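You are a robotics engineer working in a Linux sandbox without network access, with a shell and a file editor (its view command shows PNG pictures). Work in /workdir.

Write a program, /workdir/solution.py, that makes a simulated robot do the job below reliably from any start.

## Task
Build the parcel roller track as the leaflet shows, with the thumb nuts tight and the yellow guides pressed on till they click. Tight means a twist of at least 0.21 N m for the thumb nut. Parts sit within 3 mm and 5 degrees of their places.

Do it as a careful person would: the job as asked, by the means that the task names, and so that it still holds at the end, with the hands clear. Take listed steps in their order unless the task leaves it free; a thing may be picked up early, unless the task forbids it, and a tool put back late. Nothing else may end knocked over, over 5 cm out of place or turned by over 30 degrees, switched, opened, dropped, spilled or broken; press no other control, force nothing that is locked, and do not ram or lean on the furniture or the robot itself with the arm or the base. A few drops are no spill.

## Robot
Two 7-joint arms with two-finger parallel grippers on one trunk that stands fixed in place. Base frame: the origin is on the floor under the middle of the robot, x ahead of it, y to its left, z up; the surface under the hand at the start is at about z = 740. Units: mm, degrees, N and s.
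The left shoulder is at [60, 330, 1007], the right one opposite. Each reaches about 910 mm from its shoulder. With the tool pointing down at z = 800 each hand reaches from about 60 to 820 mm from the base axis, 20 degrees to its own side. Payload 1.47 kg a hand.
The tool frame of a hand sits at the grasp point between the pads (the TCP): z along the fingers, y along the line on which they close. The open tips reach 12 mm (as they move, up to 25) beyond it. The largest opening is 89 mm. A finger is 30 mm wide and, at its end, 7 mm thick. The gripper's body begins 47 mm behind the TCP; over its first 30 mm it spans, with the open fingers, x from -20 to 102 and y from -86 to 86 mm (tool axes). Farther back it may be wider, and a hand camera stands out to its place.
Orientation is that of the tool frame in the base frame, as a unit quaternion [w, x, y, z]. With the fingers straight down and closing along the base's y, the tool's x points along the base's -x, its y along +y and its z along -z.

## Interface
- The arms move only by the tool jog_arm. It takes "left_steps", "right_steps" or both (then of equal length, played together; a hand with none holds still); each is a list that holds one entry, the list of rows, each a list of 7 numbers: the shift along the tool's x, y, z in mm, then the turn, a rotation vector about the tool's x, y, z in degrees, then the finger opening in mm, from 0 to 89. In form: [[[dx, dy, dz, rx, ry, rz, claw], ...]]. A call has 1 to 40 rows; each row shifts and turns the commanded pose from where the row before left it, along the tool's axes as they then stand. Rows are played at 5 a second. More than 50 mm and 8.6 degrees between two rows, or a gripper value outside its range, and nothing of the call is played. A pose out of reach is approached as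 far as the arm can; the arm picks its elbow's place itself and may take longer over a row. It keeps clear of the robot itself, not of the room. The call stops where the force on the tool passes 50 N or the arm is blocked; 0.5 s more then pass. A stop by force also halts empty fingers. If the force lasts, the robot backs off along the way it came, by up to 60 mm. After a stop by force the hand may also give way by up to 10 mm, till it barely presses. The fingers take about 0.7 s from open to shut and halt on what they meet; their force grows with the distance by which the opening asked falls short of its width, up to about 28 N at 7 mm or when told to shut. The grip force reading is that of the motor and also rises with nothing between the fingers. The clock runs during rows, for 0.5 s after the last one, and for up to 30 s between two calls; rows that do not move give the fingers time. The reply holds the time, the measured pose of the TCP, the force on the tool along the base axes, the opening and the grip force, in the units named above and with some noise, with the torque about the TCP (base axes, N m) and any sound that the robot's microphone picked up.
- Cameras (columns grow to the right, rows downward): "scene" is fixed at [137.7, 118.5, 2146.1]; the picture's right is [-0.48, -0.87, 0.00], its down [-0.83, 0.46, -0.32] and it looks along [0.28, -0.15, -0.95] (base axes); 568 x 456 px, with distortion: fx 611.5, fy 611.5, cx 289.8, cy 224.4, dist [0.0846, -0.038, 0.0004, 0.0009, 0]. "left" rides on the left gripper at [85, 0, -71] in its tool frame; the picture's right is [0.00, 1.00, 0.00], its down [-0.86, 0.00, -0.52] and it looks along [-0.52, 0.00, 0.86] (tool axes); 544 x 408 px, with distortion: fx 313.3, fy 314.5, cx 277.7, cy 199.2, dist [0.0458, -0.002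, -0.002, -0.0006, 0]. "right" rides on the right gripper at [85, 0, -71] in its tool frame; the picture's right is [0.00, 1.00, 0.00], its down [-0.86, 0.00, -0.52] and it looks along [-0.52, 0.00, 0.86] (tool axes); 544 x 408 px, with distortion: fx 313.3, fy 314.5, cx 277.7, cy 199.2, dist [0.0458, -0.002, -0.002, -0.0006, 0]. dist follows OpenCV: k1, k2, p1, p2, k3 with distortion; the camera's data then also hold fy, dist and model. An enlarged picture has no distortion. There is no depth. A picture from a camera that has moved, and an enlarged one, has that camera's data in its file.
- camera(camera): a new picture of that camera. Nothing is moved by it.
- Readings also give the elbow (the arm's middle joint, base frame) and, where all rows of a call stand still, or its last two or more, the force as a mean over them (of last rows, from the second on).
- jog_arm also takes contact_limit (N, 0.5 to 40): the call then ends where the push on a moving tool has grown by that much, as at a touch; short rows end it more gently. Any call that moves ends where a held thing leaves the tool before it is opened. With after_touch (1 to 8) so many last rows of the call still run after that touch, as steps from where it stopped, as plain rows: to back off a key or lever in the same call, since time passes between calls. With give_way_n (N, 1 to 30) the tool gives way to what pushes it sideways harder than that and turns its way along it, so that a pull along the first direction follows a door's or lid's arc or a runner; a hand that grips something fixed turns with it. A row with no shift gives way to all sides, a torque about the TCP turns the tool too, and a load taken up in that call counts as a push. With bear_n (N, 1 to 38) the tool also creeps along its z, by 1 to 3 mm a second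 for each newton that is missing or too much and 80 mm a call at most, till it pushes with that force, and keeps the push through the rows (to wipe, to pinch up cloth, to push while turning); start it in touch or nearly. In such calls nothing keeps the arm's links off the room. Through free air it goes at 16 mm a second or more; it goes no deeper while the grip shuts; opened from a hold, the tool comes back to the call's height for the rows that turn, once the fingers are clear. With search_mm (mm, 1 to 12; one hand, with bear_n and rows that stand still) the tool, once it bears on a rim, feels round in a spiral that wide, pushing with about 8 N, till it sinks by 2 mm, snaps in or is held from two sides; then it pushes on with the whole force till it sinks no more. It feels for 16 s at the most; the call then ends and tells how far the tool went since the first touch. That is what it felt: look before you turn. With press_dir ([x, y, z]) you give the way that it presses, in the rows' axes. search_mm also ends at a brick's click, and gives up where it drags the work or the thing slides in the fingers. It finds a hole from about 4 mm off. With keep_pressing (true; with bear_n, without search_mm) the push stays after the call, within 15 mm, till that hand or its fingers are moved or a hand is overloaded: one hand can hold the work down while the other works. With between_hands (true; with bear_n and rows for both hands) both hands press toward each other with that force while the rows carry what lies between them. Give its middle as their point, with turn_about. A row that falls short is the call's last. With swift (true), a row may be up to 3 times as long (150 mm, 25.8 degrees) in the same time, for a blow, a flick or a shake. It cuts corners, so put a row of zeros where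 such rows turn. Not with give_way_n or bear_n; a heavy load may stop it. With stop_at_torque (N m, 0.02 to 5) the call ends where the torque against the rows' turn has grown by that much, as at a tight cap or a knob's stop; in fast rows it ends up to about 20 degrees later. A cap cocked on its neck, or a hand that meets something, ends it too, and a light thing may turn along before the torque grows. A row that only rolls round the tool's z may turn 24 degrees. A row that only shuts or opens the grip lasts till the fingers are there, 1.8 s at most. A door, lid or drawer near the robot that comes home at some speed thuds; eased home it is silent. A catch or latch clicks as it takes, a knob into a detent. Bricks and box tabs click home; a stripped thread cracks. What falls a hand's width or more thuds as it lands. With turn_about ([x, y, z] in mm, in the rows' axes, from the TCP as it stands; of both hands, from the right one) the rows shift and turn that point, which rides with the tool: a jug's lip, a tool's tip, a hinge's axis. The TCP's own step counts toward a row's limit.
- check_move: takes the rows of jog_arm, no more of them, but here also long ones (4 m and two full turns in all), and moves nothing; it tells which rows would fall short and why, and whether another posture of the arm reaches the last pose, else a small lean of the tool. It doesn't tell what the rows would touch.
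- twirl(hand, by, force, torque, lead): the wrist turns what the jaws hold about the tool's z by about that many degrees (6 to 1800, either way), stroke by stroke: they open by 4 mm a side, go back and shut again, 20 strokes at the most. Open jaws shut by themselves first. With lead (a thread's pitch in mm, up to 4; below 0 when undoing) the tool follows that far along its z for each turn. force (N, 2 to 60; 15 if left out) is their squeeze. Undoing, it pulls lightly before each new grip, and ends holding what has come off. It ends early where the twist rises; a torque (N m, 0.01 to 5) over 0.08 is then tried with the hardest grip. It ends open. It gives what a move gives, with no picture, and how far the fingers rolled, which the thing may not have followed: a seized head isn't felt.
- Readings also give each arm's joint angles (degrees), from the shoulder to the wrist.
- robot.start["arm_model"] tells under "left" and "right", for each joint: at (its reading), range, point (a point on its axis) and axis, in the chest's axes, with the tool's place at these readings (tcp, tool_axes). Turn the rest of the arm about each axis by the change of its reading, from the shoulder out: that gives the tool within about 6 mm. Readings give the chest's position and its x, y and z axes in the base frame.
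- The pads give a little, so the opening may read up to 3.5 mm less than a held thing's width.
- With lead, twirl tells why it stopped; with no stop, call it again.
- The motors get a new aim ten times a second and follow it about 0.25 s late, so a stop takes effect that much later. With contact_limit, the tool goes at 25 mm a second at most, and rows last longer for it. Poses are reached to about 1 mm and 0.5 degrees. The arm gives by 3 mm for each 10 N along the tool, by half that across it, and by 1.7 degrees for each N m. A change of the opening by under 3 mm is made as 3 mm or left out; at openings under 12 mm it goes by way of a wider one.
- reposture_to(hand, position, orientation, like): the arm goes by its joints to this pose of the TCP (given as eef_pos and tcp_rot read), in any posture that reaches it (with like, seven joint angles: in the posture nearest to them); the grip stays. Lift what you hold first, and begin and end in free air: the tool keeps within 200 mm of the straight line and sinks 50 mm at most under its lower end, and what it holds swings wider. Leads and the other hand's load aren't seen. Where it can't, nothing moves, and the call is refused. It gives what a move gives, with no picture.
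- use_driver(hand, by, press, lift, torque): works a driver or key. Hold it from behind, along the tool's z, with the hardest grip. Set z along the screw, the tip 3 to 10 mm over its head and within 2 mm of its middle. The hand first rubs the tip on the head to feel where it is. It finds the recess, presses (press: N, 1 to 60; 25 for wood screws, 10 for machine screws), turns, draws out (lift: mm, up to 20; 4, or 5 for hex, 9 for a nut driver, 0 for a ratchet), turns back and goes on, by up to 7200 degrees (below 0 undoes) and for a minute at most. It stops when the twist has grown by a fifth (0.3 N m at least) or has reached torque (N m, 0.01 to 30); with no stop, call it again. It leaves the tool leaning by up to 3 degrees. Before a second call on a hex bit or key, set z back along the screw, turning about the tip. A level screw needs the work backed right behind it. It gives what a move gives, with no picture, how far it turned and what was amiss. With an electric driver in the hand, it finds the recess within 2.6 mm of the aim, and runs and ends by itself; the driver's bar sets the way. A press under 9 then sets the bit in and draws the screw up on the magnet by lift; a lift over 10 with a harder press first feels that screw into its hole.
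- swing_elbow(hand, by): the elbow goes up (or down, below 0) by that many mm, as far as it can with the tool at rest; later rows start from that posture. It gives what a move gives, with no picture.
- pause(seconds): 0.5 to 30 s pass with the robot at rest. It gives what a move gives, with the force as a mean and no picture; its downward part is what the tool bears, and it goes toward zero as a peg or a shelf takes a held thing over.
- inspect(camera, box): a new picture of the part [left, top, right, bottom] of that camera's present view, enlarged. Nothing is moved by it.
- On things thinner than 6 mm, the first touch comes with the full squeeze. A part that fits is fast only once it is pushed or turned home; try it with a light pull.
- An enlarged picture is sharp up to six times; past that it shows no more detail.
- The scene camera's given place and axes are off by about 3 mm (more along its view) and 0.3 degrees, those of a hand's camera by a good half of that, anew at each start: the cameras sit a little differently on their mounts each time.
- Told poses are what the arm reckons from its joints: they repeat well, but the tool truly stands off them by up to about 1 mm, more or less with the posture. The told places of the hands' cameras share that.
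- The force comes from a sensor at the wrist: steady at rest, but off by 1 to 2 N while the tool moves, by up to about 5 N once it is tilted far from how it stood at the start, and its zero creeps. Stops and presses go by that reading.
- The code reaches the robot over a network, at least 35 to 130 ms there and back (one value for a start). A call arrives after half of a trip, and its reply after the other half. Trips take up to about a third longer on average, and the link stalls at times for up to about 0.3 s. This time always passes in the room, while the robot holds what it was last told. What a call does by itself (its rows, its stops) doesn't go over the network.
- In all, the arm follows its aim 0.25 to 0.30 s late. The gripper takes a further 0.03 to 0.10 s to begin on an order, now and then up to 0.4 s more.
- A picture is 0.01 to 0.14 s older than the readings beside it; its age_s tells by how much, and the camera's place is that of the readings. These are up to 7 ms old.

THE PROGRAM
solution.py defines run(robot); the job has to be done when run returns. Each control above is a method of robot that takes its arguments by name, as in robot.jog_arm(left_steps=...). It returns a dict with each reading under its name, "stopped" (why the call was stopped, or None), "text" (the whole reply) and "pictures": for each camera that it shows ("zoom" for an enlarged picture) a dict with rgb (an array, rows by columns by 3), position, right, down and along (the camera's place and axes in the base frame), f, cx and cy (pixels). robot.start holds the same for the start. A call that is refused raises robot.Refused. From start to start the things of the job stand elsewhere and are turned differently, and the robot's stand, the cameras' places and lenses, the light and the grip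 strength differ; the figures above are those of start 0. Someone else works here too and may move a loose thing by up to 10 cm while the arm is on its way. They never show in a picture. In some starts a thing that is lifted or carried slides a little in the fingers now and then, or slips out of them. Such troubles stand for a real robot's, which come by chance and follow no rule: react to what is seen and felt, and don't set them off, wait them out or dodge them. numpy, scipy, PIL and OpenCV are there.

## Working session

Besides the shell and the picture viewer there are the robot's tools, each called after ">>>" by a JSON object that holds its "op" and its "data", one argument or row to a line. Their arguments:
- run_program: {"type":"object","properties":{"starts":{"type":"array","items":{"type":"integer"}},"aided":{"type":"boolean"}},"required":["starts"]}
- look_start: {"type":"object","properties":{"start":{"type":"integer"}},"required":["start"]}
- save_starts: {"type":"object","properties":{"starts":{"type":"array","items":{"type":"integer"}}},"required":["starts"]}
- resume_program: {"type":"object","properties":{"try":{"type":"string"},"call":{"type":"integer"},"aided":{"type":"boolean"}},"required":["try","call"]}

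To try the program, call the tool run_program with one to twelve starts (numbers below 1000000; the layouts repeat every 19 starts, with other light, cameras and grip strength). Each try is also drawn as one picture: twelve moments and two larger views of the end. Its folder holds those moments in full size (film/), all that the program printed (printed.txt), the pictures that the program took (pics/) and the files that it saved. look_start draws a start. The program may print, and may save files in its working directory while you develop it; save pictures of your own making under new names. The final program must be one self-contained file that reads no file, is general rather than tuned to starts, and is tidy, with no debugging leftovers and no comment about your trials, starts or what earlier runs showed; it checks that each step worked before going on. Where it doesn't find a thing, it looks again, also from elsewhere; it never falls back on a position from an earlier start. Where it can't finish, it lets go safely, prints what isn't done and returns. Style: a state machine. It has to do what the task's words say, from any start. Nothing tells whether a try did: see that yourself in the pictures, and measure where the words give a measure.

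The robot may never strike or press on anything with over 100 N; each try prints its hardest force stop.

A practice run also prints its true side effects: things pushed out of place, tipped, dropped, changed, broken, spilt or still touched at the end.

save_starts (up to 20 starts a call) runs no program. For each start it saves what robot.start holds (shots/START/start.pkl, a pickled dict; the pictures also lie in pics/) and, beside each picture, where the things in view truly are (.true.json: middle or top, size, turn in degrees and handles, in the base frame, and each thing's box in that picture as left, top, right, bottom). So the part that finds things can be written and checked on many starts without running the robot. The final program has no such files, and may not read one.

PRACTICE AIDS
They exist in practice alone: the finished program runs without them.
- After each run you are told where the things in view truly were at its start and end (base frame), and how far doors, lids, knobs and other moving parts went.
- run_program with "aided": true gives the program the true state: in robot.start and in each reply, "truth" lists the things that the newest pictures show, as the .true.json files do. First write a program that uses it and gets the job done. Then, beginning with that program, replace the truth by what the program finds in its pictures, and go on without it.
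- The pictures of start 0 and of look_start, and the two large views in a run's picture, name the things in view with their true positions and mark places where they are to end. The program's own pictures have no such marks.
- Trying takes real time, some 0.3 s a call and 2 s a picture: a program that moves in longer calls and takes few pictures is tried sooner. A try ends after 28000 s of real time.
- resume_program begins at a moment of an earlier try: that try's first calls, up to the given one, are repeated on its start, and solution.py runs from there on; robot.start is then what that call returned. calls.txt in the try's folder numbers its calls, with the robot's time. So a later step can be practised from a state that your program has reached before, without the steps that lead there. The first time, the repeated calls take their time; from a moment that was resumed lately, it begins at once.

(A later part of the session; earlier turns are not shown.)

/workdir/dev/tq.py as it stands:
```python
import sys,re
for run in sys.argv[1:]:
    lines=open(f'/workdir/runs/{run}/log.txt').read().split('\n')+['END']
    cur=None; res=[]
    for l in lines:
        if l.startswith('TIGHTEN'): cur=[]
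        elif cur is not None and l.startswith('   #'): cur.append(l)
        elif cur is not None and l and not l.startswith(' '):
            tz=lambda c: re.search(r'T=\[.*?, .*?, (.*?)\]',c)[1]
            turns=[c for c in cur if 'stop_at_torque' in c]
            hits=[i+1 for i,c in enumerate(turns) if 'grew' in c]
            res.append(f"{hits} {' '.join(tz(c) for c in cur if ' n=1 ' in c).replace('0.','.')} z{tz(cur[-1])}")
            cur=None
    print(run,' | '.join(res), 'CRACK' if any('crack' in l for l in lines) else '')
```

>>> {"op": "run_program", "data": {
  "starts": [210,211,212,213,214,215,216,217,218,219,220,221]
}}

```text
start 210: the program ran to its end; ended at 2150 s after 1243 calls; force stops 0; side effects: none; picture: runs/040_start210/film.png
truly, at the start (base frame, mm): notched rail middle [685.0, -205.0, 766.0], turned 0.0 degrees; notched rail middle [685.0, -265.0, 766.0], turned 0.0 degrees; steel roller middle [773.0, 270.0, 761.0], turned -90.0 degrees; steel roller middle [597.0, 270.0, 761.0], turned -90.0 degrees; steel roller middle [773.0, 328.0, 761.0], turned -90.0 degrees; steel roller middle [597.0, 328.0, 761.0], turned -90.0 degrees; steel roller middle [773.0, 386.0, 761.0], turned -90.0 degrees; steel roller middle [597.0, 386.0, 761.0], turned -90.0 degrees; steel roller middle [773.0, 444.0, 761.0], turned -90.0 degrees; end stop middle [570.0, -110.0, 780.0], turned -90.0 degrees; side guide middle [685.0, -325.0, 759.0], turned 0.0 degrees; side guide middle [782.0, -353.0, 759.0], turned 180.0 degrees; thumb nut middle [586.0, 34.0, 767.0], turned 4.0 degrees; thumb nut middle [496.0, -87.0, 758.0], turned -170.0 degrees; thumb nut middle [528.0, 48.0, 767.0], turned 173.0 degrees; thumb nut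 middle [510.0, -17.0, 767.0], turned -161.0 degrees
truly, at the end (base frame, mm): notched rail middle [669.0, 30.0, 773.0], turned 90.0 degrees; notched rail middle [800.0, 30.0, 773.0], turned -90.0 degrees; steel roller middle [734.0, -84.0, 778.0], turned -90.0 degrees; steel roller middle [734.0, -46.0, 778.0], turned -90.0 degrees; steel roller middle [735.0, -8.0, 778.0], turned -90.0 degrees; steel roller middle [734.0, 30.0, 778.0], turned -90.0 degrees; steel roller middle [734.0, 68.0, 778.0], turned -90.0 degrees; steel roller middle [734.0, 106.0, 778.0], turned -90.0 degrees; steel roller middle [735.0, 144.0, 778.0], turned -90.0 degrees; end stop middle [735.0, -122.0, 787.0], turned -90.0 degrees; side guide middle [669.0, 30.0, 796.0], turned -90.0 degrees; side guide middle [800.0, 30.0, 796.0], turned -90.0 degrees; thumb nut middle [801.0, 182.0, 778.0], turned -20.0 degrees; thumb nut middle [668.0, -122.0, 778.0], turned 157.0 degrees; thumb nut middle [669.0, 182.0, 778.0], turned 159.0 degrees; thumb nut middle [800.0, -122.0, 778.0], turned 159.0 degrees
Trouble in PLACE: the rail is not in the fingers as it was
Trouble in SET_DOWN: the left arm stopped: stopped in row 14 (left hand): the held thing left the tool; the commanded pose is now the measured one
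Trouble in LOOK: the rail is not where it seemed to be
Trouble in LOOK: the rail is not where it seemed to be
Trouble in PLACE: the rail does not go into its place
Trouble in LOOK: the rail is not where it seemed to be
Trouble in PLACE: the rail is not in the fingers as it was
Trouble in SET_DOWN: the left arm fell short
Trouble in PLACE: the left arm stopped: stopped in row 12 (left hand): the held thing left the tool; the commanded pose is now the measured one
t=2150 calls=1243 pics=434 cpu=621 troubles=9 done=xxxxxxxxxxxxxxxx []

start 211: the program ran to its end; ended at 1207 s after 655 calls; force stops 0; side effects: none; picture: runs/040_start211/film.png
truly, at the start (base frame, mm): notched rail middle [635.0, -305.0, 766.0], turned 0.0 degrees; notched rail middle [635.0, -365.0, 766.0], turned 0.0 degrees; steel roller middle [723.0, 170.0, 761.0], turned -90.0 degrees; steel roller middle [547.0, 170.0, 761.0], turned -90.0 degrees; steel roller middle [723.0, 228.0, 761.0], turned -90.0 degrees; steel roller middle [547.0, 228.0, 761.0], turned -90.0 degrees; steel roller middle [723.0, 286.0, 761.0], turned -90.0 degrees; steel roller middle [547.0, 286.0, 761.0], turned -90.0 degrees; steel roller middle [723.0, 344.0, 761.0], turned -90.0 degrees; end stop middle [520.0, -210.0, 780.0], turned -90.0 degrees; side guide middle [570.0, -414.0, 759.0], turned -178.0 degrees; side guide middle [613.0, -518.0, 759.0], turned 28.0 degrees; thumb nut middle [559.0, 65.0, 767.0], turned -136.0 degrees; thumb nut middle [464.0, -117.0, 767.0], turned -64.0 degrees; thumb nut middle [489.0, -60.0, 767.0], turned -152.0 degrees; thumb nut middle [544.0, -117.0, 767.0], turned -117.0 degrees
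truly, at the end (base frame, mm): notched rail middle [751.0, -69.0, 773.0], turned 90.0 degrees; notched rail middle [619.0, -70.0, 773.0], turned 90.0 degrees; steel roller middle [684.0, -184.0, 778.0], turned -90.0 degrees; steel roller middle [685.0, -145.0, 778.0], turned -90.0 degrees; steel roller middle [685.0, -108.0, 778.0], turned -90.0 degrees; steel roller middle [685.0, -70.0, 778.0], turned -90.0 degrees; steel roller middle [686.0, -31.0, 778.0], turned -90.0 degrees; steel roller middle [685.0, 7.0, 778.0], turned -90.0 degrees; steel roller middle [685.0, 45.0, 778.0], turned -90.0 degrees; end stop middle [685.0, -221.0, 787.0], turned -90.0 degrees; side guide middle [751.0, -69.0, 796.0], turned 90.0 degrees; side guide middle [619.0, -70.0, 796.0], turned 90.0 degrees; thumb nut middle [750.0, 82.0, 778.0], turned -170.0 degrees; thumb nut middle [618.0, -222.0, 778.0], turned -83.0 degrees; thumb nut middle [618.0, 82.0, 778.0], turned -171.0 degrees; thumb nut middle [750.0, -222.0, 778.0], turned -140.0 degrees
t=1207 calls=655 pics=106 cpu=83 troubles=0 done=xxxxxxxxxxxxxxxx []

start 212: the program ran to its end; ended at 1235 s after 689 calls; force stops 0; side effects: none; picture: runs/040_start212/film.png
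truly, at the start (base frame, mm): notched rail middle [585.0, -205.0, 766.0], turned 0.0 degrees; notched rail middle [585.0, -265.0, 766.0], turned 0.0 degrees; steel roller middle [673.0, 270.0, 761.0], turned -90.0 degrees; steel roller middle [497.0, 270.0, 761.0], turned -90.0 degrees; steel roller middle [673.0, 328.0, 761.0], turned -90.0 degrees; steel roller middle [497.0, 328.0, 761.0], turned -90.0 degrees; steel roller middle [673.0, 386.0, 761.0], turned -90.0 degrees; steel roller middle [497.0, 386.0, 761.0], turned -90.0 degrees; steel roller middle [673.0, 444.0, 761.0], turned -90.0 degrees; end stop middle [470.0, -110.0, 780.0], turned -90.0 degrees; side guide middle [585.0, -325.0, 759.0], turned 0.0 degrees; side guide middle [518.0, -408.0, 759.0], turned -6.0 degrees; thumb nut middle [467.0, 207.0, 767.0], turned 167.0 degrees; thumb nut middle [517.0, 205.0, 767.0], turned -172.0 degrees; thumb nut middle [408.0, 26.0, 767.0], turned -130.0 degrees; thumb nut middle [437.0, 150.0, 767.0], turned 64.0 degrees
truly, at the end (base frame, mm): notched rail middle [701.0, 31.0, 773.0], turned -90.0 degrees; notched rail middle [569.0, 29.0, 773.0], turned 90.0 degrees; steel roller middle [636.0, -84.0, 778.0], turned -89.0 degrees; steel roller middle [635.0, -46.0, 778.0], turned -89.0 degrees; steel roller middle [635.0, -8.0, 778.0], turned -89.0 degrees; steel roller middle [634.0, 31.0, 778.0], turned -89.0 degrees; steel roller middle [634.0, 68.0, 778.0], turned -89.0 degrees; steel roller middle [633.0, 106.0, 778.0], turned -89.0 degrees; steel roller middle [634.0, 144.0, 778.0], turned -89.0 degrees; end stop middle [636.0, -121.0, 787.0], turned -90.0 degrees; side guide middle [701.0, 31.0, 796.0], turned -90.0 degrees; side guide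 middle [569.0, 29.0, 796.0], turned 90.0 degrees; thumb nut middle [569.0, 182.0, 778.0], turned 160.0 degrees; thumb nut middle [701.0, 183.0, 778.0], turned 152.0 degrees; thumb nut middle [570.0, -122.0, 778.0], turned -171.0 degrees; thumb nut middle [702.0, -121.0, 778.0], turned 41.0 degrees
t=1235 calls=689 pics=128 cpu=86 troubles=0 done=xxxxxxxxxxxxxxxx []

start 213: the program ran to its end; ended at 1501 s after 857 calls; force stops 0; side effects: none; picture: runs/040_start213/film.png
truly, at the start (base frame, mm): notched rail middle [585.0, -305.0, 766.0], turned 0.0 degrees; notched rail middle [659.0, -372.0, 766.0], turned 2.0 degrees; steel roller middle [673.0, 170.0, 761.0], turned -90.0 degrees; steel roller middle [497.0, 170.0, 761.0], turned -90.0 degrees; steel roller middle [673.0, 228.0, 761.0], turned -90.0 degrees; steel roller middle [497.0, 228.0, 761.0], turned -90.0 degrees; steel roller middle [673.0, 286.0, 761.0], turned -90.0 degrees; steel roller middle [497.0, 286.0, 761.0], turned -90.0 degrees; steel roller middle [673.0, 344.0, 761.0], turned -90.0 degrees; end stop middle [470.0, -210.0, 780.0], turned -90.0 degrees; side guide middle [585.0, -425.0, 759.0], turned 0.0 degrees; side guide middle [566.0, -543.0, 747.0], turned 3.0 degrees; thumb nut middle [513.0, 119.0, 767.0], turned 65.0 degrees; thumb nut middle [407.0, 1.0, 767.0], turned 70.0 degrees; thumb nut middle [426.0, -71.0, 767.0], turned -87.0 degrees; thumb nut middle [503.0, -63.0, 767.0], turned -88.0 degrees
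truly, at the end (base frame, mm): notched rail middle [568.0, -70.0, 773.0], turned 90.0 degrees; notched rail middle [700.0, -70.0, 773.0], turned 90.0 degrees; steel roller middle [635.0, -184.0, 778.0], turned -90.0 degrees; steel roller middle [635.0, -146.0, 778.0], turned -90.0 degrees; steel roller middle [635.0, -109.0, 778.0], turned -90.0 degrees; steel roller middle [633.0, -70.0, 778.0], turned -90.0 degrees; steel roller middle [635.0, -32.0, 778.0], turned -90.0 degrees; steel roller middle [633.0, 5.0, 778.0], turned -90.0 degrees; steel roller middle [633.0, 44.0, 778.0], turned -90.0 degrees; end stop middle [635.0, -222.0, 787.0], turned -90.0 degrees; side guide middle [700.0, -70.0, 796.0], turned -90.0 degrees; side guide middle [568.0, -70.0, 796.0], turned 90.0 degrees; thumb nut middle [700.0, 82.0, 778.0], turned 40.0 degrees; thumb nut middle [568.0, 82.0, 778.0], turned 67.0 degrees; thumb nut middle [568.0, -222.0, 778.0], turned -111.0 degrees; thumb nut middle [700.0, -222.0, 778.0], turned -112.0 degrees
Trouble in GRIP: the fingers shut to 0.0 mm on the rail
Trouble in PLACE: the right arm stopped: stopped in row 5 (right hand): the held thing left the tool; the commanded pose is now the measured one
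Trouble in PLACE: the left arm stopped: stopped in row 9 (left hand): the held thing left the tool; the commanded pose is now the measured one
Trouble in PLACE: the left arm stopped: stopped in row 4 (left hand): the held thing left the tool; the commanded pose is now the measured one
t=1500 calls=857 pics=202 cpu=141 troubles=4 done=xxxxxxxxxxxxxxxx []

start 214: the program ran to its end; ended at 1376 s after 778 calls; force stops 0; side effects: none; picture: runs/040_start214/film.png
truly, at the start (base frame, mm): notched rail middle [535.0, -255.0, 766.0], turned 0.0 degrees; notched rail middle [535.0, -315.0, 766.0], turned 0.0 degrees; steel roller middle [623.0, 220.0, 761.0], turned -90.0 degrees; steel roller middle [447.0, 220.0, 761.0], turned -90.0 degrees; steel roller middle [623.0, 278.0, 761.0], turned -90.0 degrees; steel roller middle [447.0, 278.0, 761.0], turned -90.0 degrees; steel roller middle [623.0, 336.0, 761.0], turned -90.0 degrees; steel roller middle [447.0, 336.0, 761.0], turned -90.0 degrees; steel roller middle [623.0, 394.0, 761.0], turned -90.0 degrees; end stop middle [420.0, -160.0, 780.0], turned -90.0 degrees; side guide middle [535.0, -375.0, 759.0], turned 0.0 degrees; side guide middle [622.0, -476.0, 758.0], turned -15.0 degrees; thumb nut middle [416.0, 163.0, 767.0], turned 153.0 degrees; thumb nut middle [404.0, 99.0, 767.0], turned 61.0 degrees; thumb nut middle [360.0, -168.0, 767.0], turned 136.0 degrees; thumb nut middle [397.0, -7.0, 767.0], turned 143.0 degrees
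truly, at the end (base frame, mm): notched rail middle [651.0, -20.0, 773.0], turned 90.0 degrees; notched rail middle [519.0, -20.0, 773.0], turned 90.0 degrees; steel roller middle [584.0, -134.0, 778.0], turned -90.0 degrees; steel roller middle [585.0, -96.0, 778.0], turned -90.0 degrees; steel roller middle [584.0, -58.0, 778.0], turned -90.0 degrees; steel roller middle [585.0, -20.0, 778.0], turned -90.0 degrees; steel roller middle [584.0, 18.0, 778.0], turned -90.0 degrees; steel roller middle [584.0, 55.0, 778.0], turned -90.0 degrees; steel roller middle [585.0, 94.0, 778.0], turned -90.0 degrees; end stop middle [586.0, -172.0, 787.0], turned -90.0 degrees; side guide middle [519.0, -20.0, 796.0], turned 90.0 degrees; side guide middle [651.0, -20.0, 796.0], turned -90.0 degrees; thumb nut middle [650.0, 132.0, 778.0], turned 120.0 degrees; thumb nut middle [518.0, 132.0, 778.0], turned 39.0 degrees; thumb nut middle [519.0, -172.0, 778.0], turned 129.0 degrees; thumb nut middle [651.0, -172.0, 778.0], turned 100.0 degrees
Trouble in PLACE: the left arm stopped: stopped in row 5 (left hand): the held thing left the tool; the commanded pose is now the measured one
Trouble in PLACE: the left arm stopped: stopped in row 11 (left hand): the held thing left the tool; the commanded pose is now the measured one
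t=1376 calls=778 pics=182 cpu=122 troubles=2 done=xxxxxxxxxxxxxxxx []

start 215: the program ran to its end; ended at 1276 s after 689 calls; force stops 0; side effects: none; picture: runs/040_start215/film.png
truly, at the start (base frame, mm): notched rail middle [635.0, -355.0, 766.0], turned 0.0 degrees; notched rail middle [635.0, -415.0, 766.0], turned 0.0 degrees; steel roller middle [723.0, 120.0, 761.0], turned -90.0 degrees; steel roller middle [547.0, 120.0, 761.0], turned -90.0 degrees; steel roller middle [723.0, 178.0, 761.0], turned -90.0 degrees; steel roller middle [547.0, 178.0, 761.0], turned -90.0 degrees; steel roller middle [723.0, 236.0, 761.0], turned -90.0 degrees; steel roller middle [547.0, 236.0, 761.0], turned -90.0 degrees; steel roller middle [723.0, 294.0, 761.0], turned -90.0 degrees; end stop middle [520.0, -260.0, 780.0], turned -90.0 degrees; side guide middle [635.0, -475.0, 759.0], turned 0.0 degrees; side guide middle [576.0, -556.0, 759.0], turned 172.0 degrees; thumb nut middle [601.0, 301.0, 767.0], turned -44.0 degrees; thumb nut middle [471.0, -209.0, 767.0], turned -174.0 degrees; thumb nut middle [461.0, 65.0, 767.0], turned 22.0 degrees; thumb nut middle [527.0, -113.0, 767.0], turned -109.0 degrees
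truly, at the end (base frame, mm): notched rail middle [750.0, -119.0, 773.0], turned 90.0 degrees; notched rail middle [618.0, -120.0, 773.0], turned 90.0 degrees; steel roller middle [685.0, -234.0, 778.0], turned -90.0 degrees; steel roller middle [684.0, -196.0, 778.0], turned -90.0 degrees; steel roller middle [685.0, -158.0, 778.0], turned -90.0 degrees; steel roller middle [684.0, -120.0, 778.0], turned -90.0 degrees; steel roller middle [685.0, -82.0, 778.0], turned -90.0 degrees; steel roller middle [684.0, -44.0, 778.0], turned -90.0 degrees; steel roller middle [684.0, -6.0, 778.0], turned -90.0 degrees; end stop middle [685.0, -271.0, 787.0], turned -90.0 degrees; side guide middle [750.0, -119.0, 796.0], turned -90.0 degrees; side guide middle [618.0, -120.0, 796.0], turned -90.0 degrees; thumb nut middle [750.0, 33.0, 778.0], turned -78.0 degrees; thumb nut middle [619.0, -272.0, 778.0], turned 161.0 degrees; thumb nut middle [618.0, 32.0, 778.0], turned 9.0 degrees; thumb nut middle [751.0, -271.0, 778.0], turned -139.0 degrees
t=1276 calls=689 pics=126 cpu=86 troubles=0 done=xxxxxxxxxxxxxxxx []

start 216: the program ran to its end; ended at 1311 s after 684 calls; force stops 0; side effects: none; picture: runs/040_start216/film.png
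truly, at the start (base frame, mm): notched rail middle [585.0, -355.0, 766.0], turned 0.0 degrees; notched rail middle [585.0, -415.0, 766.0], turned 0.0 degrees; steel roller middle [673.0, 120.0, 761.0], turned -90.0 degrees; steel roller middle [497.0, 120.0, 761.0], turned -90.0 degrees; steel roller middle [673.0, 178.0, 761.0], turned -90.0 degrees; steel roller middle [497.0, 178.0, 761.0], turned -90.0 degrees; steel roller middle [673.0, 236.0, 761.0], turned -90.0 degrees; steel roller middle [497.0, 236.0, 761.0], turned -90.0 degrees; steel roller middle [673.0, 294.0, 761.0], turned -90.0 degrees; end stop middle [470.0, -260.0, 780.0], turned -90.0 degrees; side guide middle [585.0, -475.0, 759.0], turned 0.0 degrees; side guide middle [585.0, -527.0, 759.0], turned 0.0 degrees; thumb nut middle [511.0, 51.0, 767.0], turned -32.0 degrees; thumb nut middle [467.0, -109.0, 767.0], turned -141.0 degrees; thumb nut middle [450.0, -184.0, 767.0], turned 83.0 degrees; thumb nut middle [751.0, -177.0, 767.0], turned -174.0 degrees
truly, at the end (base frame, mm): notched rail middle [701.0, -120.0, 773.0], turned 90.0 degrees; notched rail middle [568.0, -121.0, 773.0], turned 90.0 degrees; steel roller middle [634.0, -234.0, 778.0], turned -90.0 degrees; steel roller middle [635.0, -196.0, 778.0], turned -90.0 degrees; steel roller middle [634.0, -159.0, 778.0], turned -90.0 degrees; steel roller middle [635.0, -121.0, 778.0], turned -90.0 degrees; steel roller middle [634.0, -83.0, 778.0], turned -90.0 degrees; steel roller middle [634.0, -44.0, 778.0], turned 90.0 degrees; steel roller middle [635.0, -6.0, 778.0], turned -90.0 degrees; end stop middle [634.0, -272.0, 787.0], turned -90.0 degrees; side guide middle [701.0, -120.0, 796.0], turned -90.0 degrees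; side guide middle [568.0, -121.0, 796.0], turned 90.0 degrees; thumb nut middle [700.0, 32.0, 778.0], turned -50.0 degrees; thumb nut middle [568.0, 32.0, 778.0], turned -141.0 degrees; thumb nut middle [568.0, -272.0, 778.0], turned 40.0 degrees; thumb nut middle [700.0, -272.0, 778.0], turned 160.0 degrees
Trouble in PLACE: the roller is not in the fingers as it was
t=1311 calls=684 pics=111 cpu=86 troubles=1 done=xxxxxxxxxxxxxxxx []

start 217: the program ran to its end; ended at 1258 s after 700 calls; force stops 0; side effects: none; picture: runs/040_start217/film.png
truly, at the start (base frame, mm): notched rail middle [626.0, -388.0, 766.0], turned -178.0 degrees; notched rail middle [635.0, -465.0, 766.0], turned 0.0 degrees; steel roller middle [723.0, 70.0, 761.0], turned -90.0 degrees; steel roller middle [547.0, 70.0, 761.0], turned -90.0 degrees; steel roller middle [723.0, 128.0, 761.0], turned -90.0 degrees; steel roller middle [547.0, 128.0, 761.0], turned -90.0 degrees; steel roller middle [723.0, 186.0, 761.0], turned -90.0 degrees; steel roller middle [547.0, 186.0, 761.0], turned -90.0 degrees; steel roller middle [723.0, 244.0, 761.0], turned -90.0 degrees; end stop middle [520.0, -310.0, 780.0], turned -90.0 degrees; side guide middle [624.0, -619.0, 759.0], turned 173.0 degrees; side guide middle [635.0, -577.0, 759.0], turned 0.0 degrees; thumb nut middle [614.0, 277.0, 767.0], turned -141.0 degrees; thumb nut middle [457.0, 2.0, 767.0], turned 145.0 degrees; thumb nut middle [557.0, -21.0, 767.0], turned 117.0 degrees; thumb nut middle [557.0, -251.0, 767.0], turned -39.0 degrees
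truly, at the end (base frame, mm): notched rail middle [750.0, -171.0, 773.0], turned -90.0 degrees; notched rail middle [618.0, -170.0, 773.0], turned 90.0 degrees; steel roller middle [685.0, -284.0, 778.0], turned -90.0 degrees; steel roller middle [684.0, -247.0, 778.0], turned -90.0 degrees; steel roller middle [684.0, -209.0, 778.0], turned -90.0 degrees; steel roller middle [684.0, -170.0, 778.0], turned -90.0 degrees; steel roller middle [683.0, -133.0, 778.0], turned -90.0 degrees; steel roller middle [684.0, -95.0, 778.0], turned -90.0 degrees; steel roller middle [683.0, -56.0, 778.0], turned -90.0 degrees; end stop middle [685.0, -323.0, 787.0], turned -90.0 degrees; side guide middle [618.0, -170.0, 796.0], turned -90.0 degrees; side guide middle [750.0, -171.0, 796.0], turned -90.0 degrees; thumb nut middle [750.0, -18.0, 778.0], turned -170.0 degrees; thumb nut middle [618.0, -19.0, 778.0], turned 130.0 degrees; thumb nut middle [619.0, -323.0, 778.0], turned 68.0 degrees; thumb nut middle [751.0, -322.0, 778.0], turned -52.0 degrees
t=1258 calls=700 pics=129 cpu=87 troubles=0 done=xxxxxxxxxxxxxxxx []

start 218: the program ran to its end; ended at 1245 s after 689 calls; force stops 0; side effects: none; picture: runs/040_start218/film.png
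truly, at the start (base frame, mm): notched rail middle [535.0, -355.0, 766.0], turned 0.0 degrees; notched rail middle [535.0, -415.0, 766.0], turned 0.0 degrees; steel roller middle [623.0, 120.0, 761.0], turned -90.0 degrees; steel roller middle [447.0, 120.0, 761.0], turned -90.0 degrees; steel roller middle [623.0, 178.0, 761.0], turned -90.0 degrees; steel roller middle [447.0, 178.0, 761.0], turned -90.0 degrees; steel roller middle [623.0, 236.0, 761.0], turned -90.0 degrees; steel roller middle [447.0, 236.0, 761.0], turned -90.0 degrees; steel roller middle [623.0, 294.0, 761.0], turned -90.0 degrees; end stop middle [420.0, -260.0, 780.0], turned -90.0 degrees; side guide middle [535.0, -475.0, 759.0], turned 0.0 degrees; side guide middle [571.0, -531.0, 759.0], turned 6.0 degrees; thumb nut middle [357.0, 17.0, 767.0], turned 73.0 degrees; thumb nut middle [710.0, 31.0, 767.0], turned 6.0 degrees; thumb nut middle [386.0, -307.0, 767.0], turned 36.0 degrees; thumb nut middle [360.0, -178.0, 767.0], turned -70.0 degrees
truly, at the end (base frame, mm): notched rail middle [651.0, -119.0, 773.0], turned 90.0 degrees; notched rail middle [519.0, -121.0, 773.0], turned 90.0 degrees; steel roller middle [585.0, -82.0, 778.0], turned -89.0 degrees; steel roller middle [584.0, -44.0, 778.0], turned -89.0 degrees; steel roller middle [585.0, -6.0, 778.0], turned -90.0 degrees; steel roller middle [586.0, -234.0, 778.0], turned -89.0 degrees; steel roller middle [586.0, -196.0, 778.0], turned -89.0 degrees; steel roller middle [586.0, -158.0, 778.0], turned -89.0 degrees; steel roller middle [584.0, -120.0, 778.0], turned -89.0 degrees; end stop middle [586.0, -272.0, 787.0], turned -90.0 degrees; side guide middle [519.0, -121.0, 796.0], turned 90.0 degrees; side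 guide middle [651.0, -119.0, 796.0], turned 90.0 degrees; thumb nut middle [518.0, 32.0, 778.0], turned 70.0 degrees; thumb nut middle [650.0, 33.0, 778.0], turned -20.0 degrees; thumb nut middle [651.0, -271.0, 778.0], turned 10.0 degrees; thumb nut middle [519.0, -272.0, 778.0], turned -111.0 degrees
t=1245 calls=689 pics=129 cpu=94 troubles=0 done=xxxxxxxxxxxxxxxx []

start 219: the program ran to its end; ended at 1210 s after 680 calls; force stops 0; side effects: none; picture: runs/040_start219/film.png
truly, at the start (base frame, mm): notched rail middle [635.0, -305.0, 766.0], turned 0.0 degrees; notched rail middle [635.0, -365.0, 766.0], turned 0.0 degrees; steel roller middle [723.0, 170.0, 761.0], turned -90.0 degrees; steel roller middle [547.0, 170.0, 761.0], turned -90.0 degrees; steel roller middle [723.0, 228.0, 761.0], turned -90.0 degrees; steel roller middle [547.0, 228.0, 761.0], turned -90.0 degrees; steel roller middle [723.0, 286.0, 761.0], turned -90.0 degrees; steel roller middle [547.0, 286.0, 761.0], turned -90.0 degrees; steel roller middle [723.0, 344.0, 761.0], turned -90.0 degrees; end stop middle [520.0, -210.0, 780.0], turned -90.0 degrees; side guide middle [635.0, -425.0, 759.0], turned 0.0 degrees; side guide middle [635.0, -477.0, 759.0], turned 0.0 degrees; thumb nut middle [803.0, -9.0, 767.0], turned 69.0 degrees; thumb nut middle [486.0, 45.0, 767.0], turned 1.0 degrees; thumb nut middle [478.0, -71.0, 767.0], turned 66.0 degrees; thumb nut middle [461.0, -173.0, 767.0], turned -22.0 degrees
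truly, at the end (base frame, mm): notched rail middle [750.0, -70.0, 773.0], turned 90.0 degrees; notched rail middle [619.0, -70.0, 773.0], turned 90.0 degrees; steel roller middle [685.0, -184.0, 778.0], turned -90.0 degrees; steel roller middle [684.0, -146.0, 778.0], turned -90.0 degrees; steel roller middle [684.0, -108.0, 778.0], turned -90.0 degrees; steel roller middle [685.0, -70.0, 778.0], turned -90.0 degrees; steel roller middle [685.0, -32.0, 778.0], turned -90.0 degrees; steel roller middle [684.0, 6.0, 778.0], turned -90.0 degrees; steel roller middle [685.0, 44.0, 778.0], turned -90.0 degrees; end stop middle [685.0, -222.0, 787.0], turned -90.0 degrees; side guide middle [750.0, -70.0, 796.0], turned -90.0 degrees; side guide middle [619.0, -70.0, 796.0], turned 90.0 degrees; thumb nut middle [750.0, 82.0, 778.0], turned 37.0 degrees; thumb nut middle [618.0, 82.0, 778.0], turned -23.0 degrees; thumb nut middle [750.0, -222.0, 778.0], turned 40.0 degrees; thumb nut middle [618.0, -222.0, 778.0], turned -53.0 degrees
t=1210 calls=680 pics=126 cpu=84 troubles=0 done=xxxxxxxxxxxxxxxx []

start 220: the program ran to its end; ended at 1358 s after 728 calls; force stops 0; side effects: none; picture: runs/040_start220/film.png
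truly, at the start (base frame, mm): notched rail middle [635.0, -305.0, 766.0], turned 0.0 degrees; notched rail middle [635.0, -365.0, 766.0], turned 0.0 degrees; steel roller middle [723.0, 170.0, 761.0], turned -90.0 degrees; steel roller middle [547.0, 170.0, 761.0], turned -90.0 degrees; steel roller middle [723.0, 228.0, 761.0], turned -90.0 degrees; steel roller middle [547.0, 228.0, 761.0], turned -90.0 degrees; steel roller middle [723.0, 286.0, 761.0], turned -90.0 degrees; steel roller middle [547.0, 286.0, 761.0], turned -90.0 degrees; steel roller middle [723.0, 344.0, 761.0], turned -90.0 degrees; end stop middle [520.0, -210.0, 780.0], turned -90.0 degrees; side guide middle [709.0, -456.0, 759.0], turned -170.0 degrees; side guide middle [705.0, -560.0, 750.0], turned 171.0 degrees; thumb nut middle [546.0, 341.0, 767.0], turned 36.0 degrees; thumb nut middle [520.0, 2.0, 767.0], turned 90.0 degrees; thumb nut middle [494.0, 50.0, 767.0], turned -17.0 degrees; thumb nut middle [569.0, -252.0, 767.0], turned -100.0 degrees
truly, at the end (base frame, mm): notched rail middle [751.0, -68.0, 773.0], turned 90.0 degrees; notched rail middle [619.0, -70.0, 773.0], turned 90.0 degrees; steel roller middle [685.0, -183.0, 778.0], turned -89.0 degrees; steel roller middle [685.0, -145.0, 778.0], turned -89.0 degrees; steel roller middle [685.0, -107.0, 778.0], turned -89.0 degrees; steel roller middle [685.0, -69.0, 778.0], turned -89.0 degrees; steel roller middle [685.0, -31.0, 778.0], turned -89.0 degrees; steel roller middle [685.0, 7.0, 778.0], turned -89.0 degrees; steel roller middle [684.0, 45.0, 778.0], turned -90.0 degrees; end stop middle [686.0, -221.0, 787.0], turned -90.0 degrees; side guide middle [751.0, -68.0, 796.0], turned -90.0 degrees; side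 guide middle [619.0, -70.0, 796.0], turned 90.0 degrees; thumb nut middle [750.0, 83.0, 778.0], turned -21.0 degrees; thumb nut middle [619.0, -222.0, 778.0], turned 65.0 degrees; thumb nut middle [618.0, 82.0, 778.0], turned -27.0 degrees; thumb nut middle [751.0, -221.0, 778.0], turned -111.0 degrees
The side guide has not gone home; it is taken again.
t=1358 calls=728 pics=116 cpu=89 troubles=0 done=xxxxxxxxxxxxxxxx []

start 221: the program ran to its end; ended at 1226 s after 680 calls; force stops 0; side effects: none; picture: runs/040_start221/film.png
truly, at the start (base frame, mm): notched rail middle [585.0, -255.0, 766.0], turned 0.0 degrees; notched rail middle [585.0, -315.0, 766.0], turned 0.0 degrees; steel roller middle [673.0, 220.0, 761.0], turned -90.0 degrees; steel roller middle [497.0, 220.0, 761.0], turned -90.0 degrees; steel roller middle [673.0, 278.0, 761.0], turned -90.0 degrees; steel roller middle [497.0, 278.0, 761.0], turned -90.0 degrees; steel roller middle [673.0, 336.0, 761.0], turned -90.0 degrees; steel roller middle [497.0, 336.0, 761.0], turned -90.0 degrees; steel roller middle [673.0, 394.0, 761.0], turned -90.0 degrees; end stop middle [470.0, -160.0, 780.0], turned -90.0 degrees; side guide middle [585.0, -375.0, 759.0], turned 0.0 degrees; side guide middle [664.0, -441.0, 759.0], turned -3.0 degrees; thumb nut middle [421.0, 41.0, 767.0], turned -2.0 degrees; thumb nut middle [437.0, -90.0, 767.0], turned 37.0 degrees; thumb nut middle [415.0, -31.0, 767.0], turned 30.0 degrees; thumb nut middle [408.0, -180.0, 767.0], turned 154.0 degrees
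truly, at the end (base frame, mm): notched rail middle [701.0, -18.0, 773.0], turned 90.0 degrees; notched rail middle [569.0, -20.0, 773.0], turned 91.0 degrees; steel roller middle [635.0, -134.0, 778.0], turned -89.0 degrees; steel roller middle [636.0, -96.0, 778.0], turned -89.0 degrees; steel roller middle [635.0, -58.0, 778.0], turned -89.0 degrees; steel roller middle [634.0, -20.0, 778.0], turned -89.0 degrees; steel roller middle [633.0, 18.0, 778.0], turned -89.0 degrees; steel roller middle [633.0, 56.0, 778.0], turned -89.0 degrees; steel roller middle [634.0, 95.0, 778.0], turned -90.0 degrees; end stop middle [636.0, -171.0, 787.0], turned -90.0 degrees; side guide middle [569.0, -20.0, 796.0], turned 91.0 degrees; side guide middle [701.0, -18.0, 796.0], turned -90.0 degrees; thumb nut middle [700.0, 133.0, 778.0], turned -20.0 degrees; thumb nut middle [701.0, -171.0, 778.0], turned 11.0 degrees; thumb nut middle [568.0, 132.0, 778.0], turned 0.0 degrees; thumb nut middle [569.0, -172.0, 778.0], turned 130.0 degrees
t=1226 calls=680 pics=126 cpu=86 troubles=0 done=xxxxxxxxxxxxxxxx []
```

```bash
cd /workdir; ls runs | tail -20; wc -l dev/src/*.py; cat dev/conf.json; cat dev/build.sh
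```

```text
038_start203
038_start204
038_start205
038_start206
038_start207
038_start208
038_start209
039_start201
040_start210
040_start211
040_start212
040_start213
040_start214
040_start215
040_start216
040_start217
040_start218
040_start219
040_start220
040_start221
    85 dev/src/00_head.py
   280 dev/src/10_shapes.py
   256 dev/src/20_vision.py
   188 dev/src/25_table.py
   250 dev/src/30_survey.py
   314 dev/src/40_arm.py
   230 dev/src/50_plan.py
   515 dev/src/60_job.py
  2118 total
{"troubles":99,"clock":3500}
#!/bin/bash
# build.sh [extra files]: joins the sources into solution.py
cd /workdir; python - "$@" <<'P'
import sys,glob
parts=[open(f).read().strip('\n') for f in sorted(glob.glob('dev/src/*.py'))+sys.argv[1:]]
open('solution.py','w').write('\n\n\n'.join(parts)+'\n')
P
python -m py_compile solution.py && wc -l solution.py
```

```bash
cd /workdir; python dev/tq.py $(ls runs | grep ^040) 2>&1 | tail -70
```

```text
040_start210 [30] .38 z-0.03 | [32] .2 .27 .31 .41 z0.0 | [30] .32 .36 .38 z0.02 | [32] .32 .25 .37 z0.01 
040_start211 [31] .32 .12 .37 z-0.01 | [32] .39 z0.0 | [31] .22 .27 .33 .39 z0.03 | [32] .4 z0.03 
040_start212 [32] .35 z-0.01 | [32] .41 z0.01 | [32] .47 z0.04 | [32] .4 z0.05 
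040_start213 [32] .22 .28 .29 .42 z0.0 | [32] .33 z-0.01 | [32] .29 .21 .35 z-0.02 | [32] .28 .14 .24 .42 z-0.02 
040_start214 [32] .33 .21 .36 z0.02 | [32] .39 z0.01 | [32] .39 z-0.02 | [32] .34 z-0.03 
040_start215 [32] .31 .25 .37 z0.01 | [32] .34 .25 .38 z0.0 | [31] .16 .18 .28 .39 z0.0 | [32] .39 z0.0 
040_start216 [32] .33 .2 .35 z0.0 | [32] .34 z-0.01 | [32] .15 .23 .31 .36 z0.01 | [32] .29 .18 .36 z0.0 
040_start217 [32] .32 .24 .35 .39 z0.0 | [32] .4 z0.01 | [30] .26 .32 .41 z0.03 | [32] .24 .3 .38 z0.0 
040_start218 [32] .3 .2 .4 z-0.01 | [32] .34 z-0.01 | [32] .32 .23 .35 z-0.01 | [32] .38 z0.0 
040_start219 [31] .28 .28 .36 z-0.01 | [32] .38 z-0.02 | [31] .08 .22 .32 .35 .45 z0.0 | [32] .34 .23 .32 .45 z0.02 
040_start220 [31] .36 z0.01 | [32] .19 .3 .14 .33 .55 z0.01 | [31] .08 .17 .17 .27 .32 .45 z-0.01 | [32] .47 z0.01 
040_start221 [32] .34 .23 .4 z0.0 | [32] .33 .2 .37 z-0.01 | [32] .32 .23 .37 z-0.02 | [32] .49 z-0.03 
```

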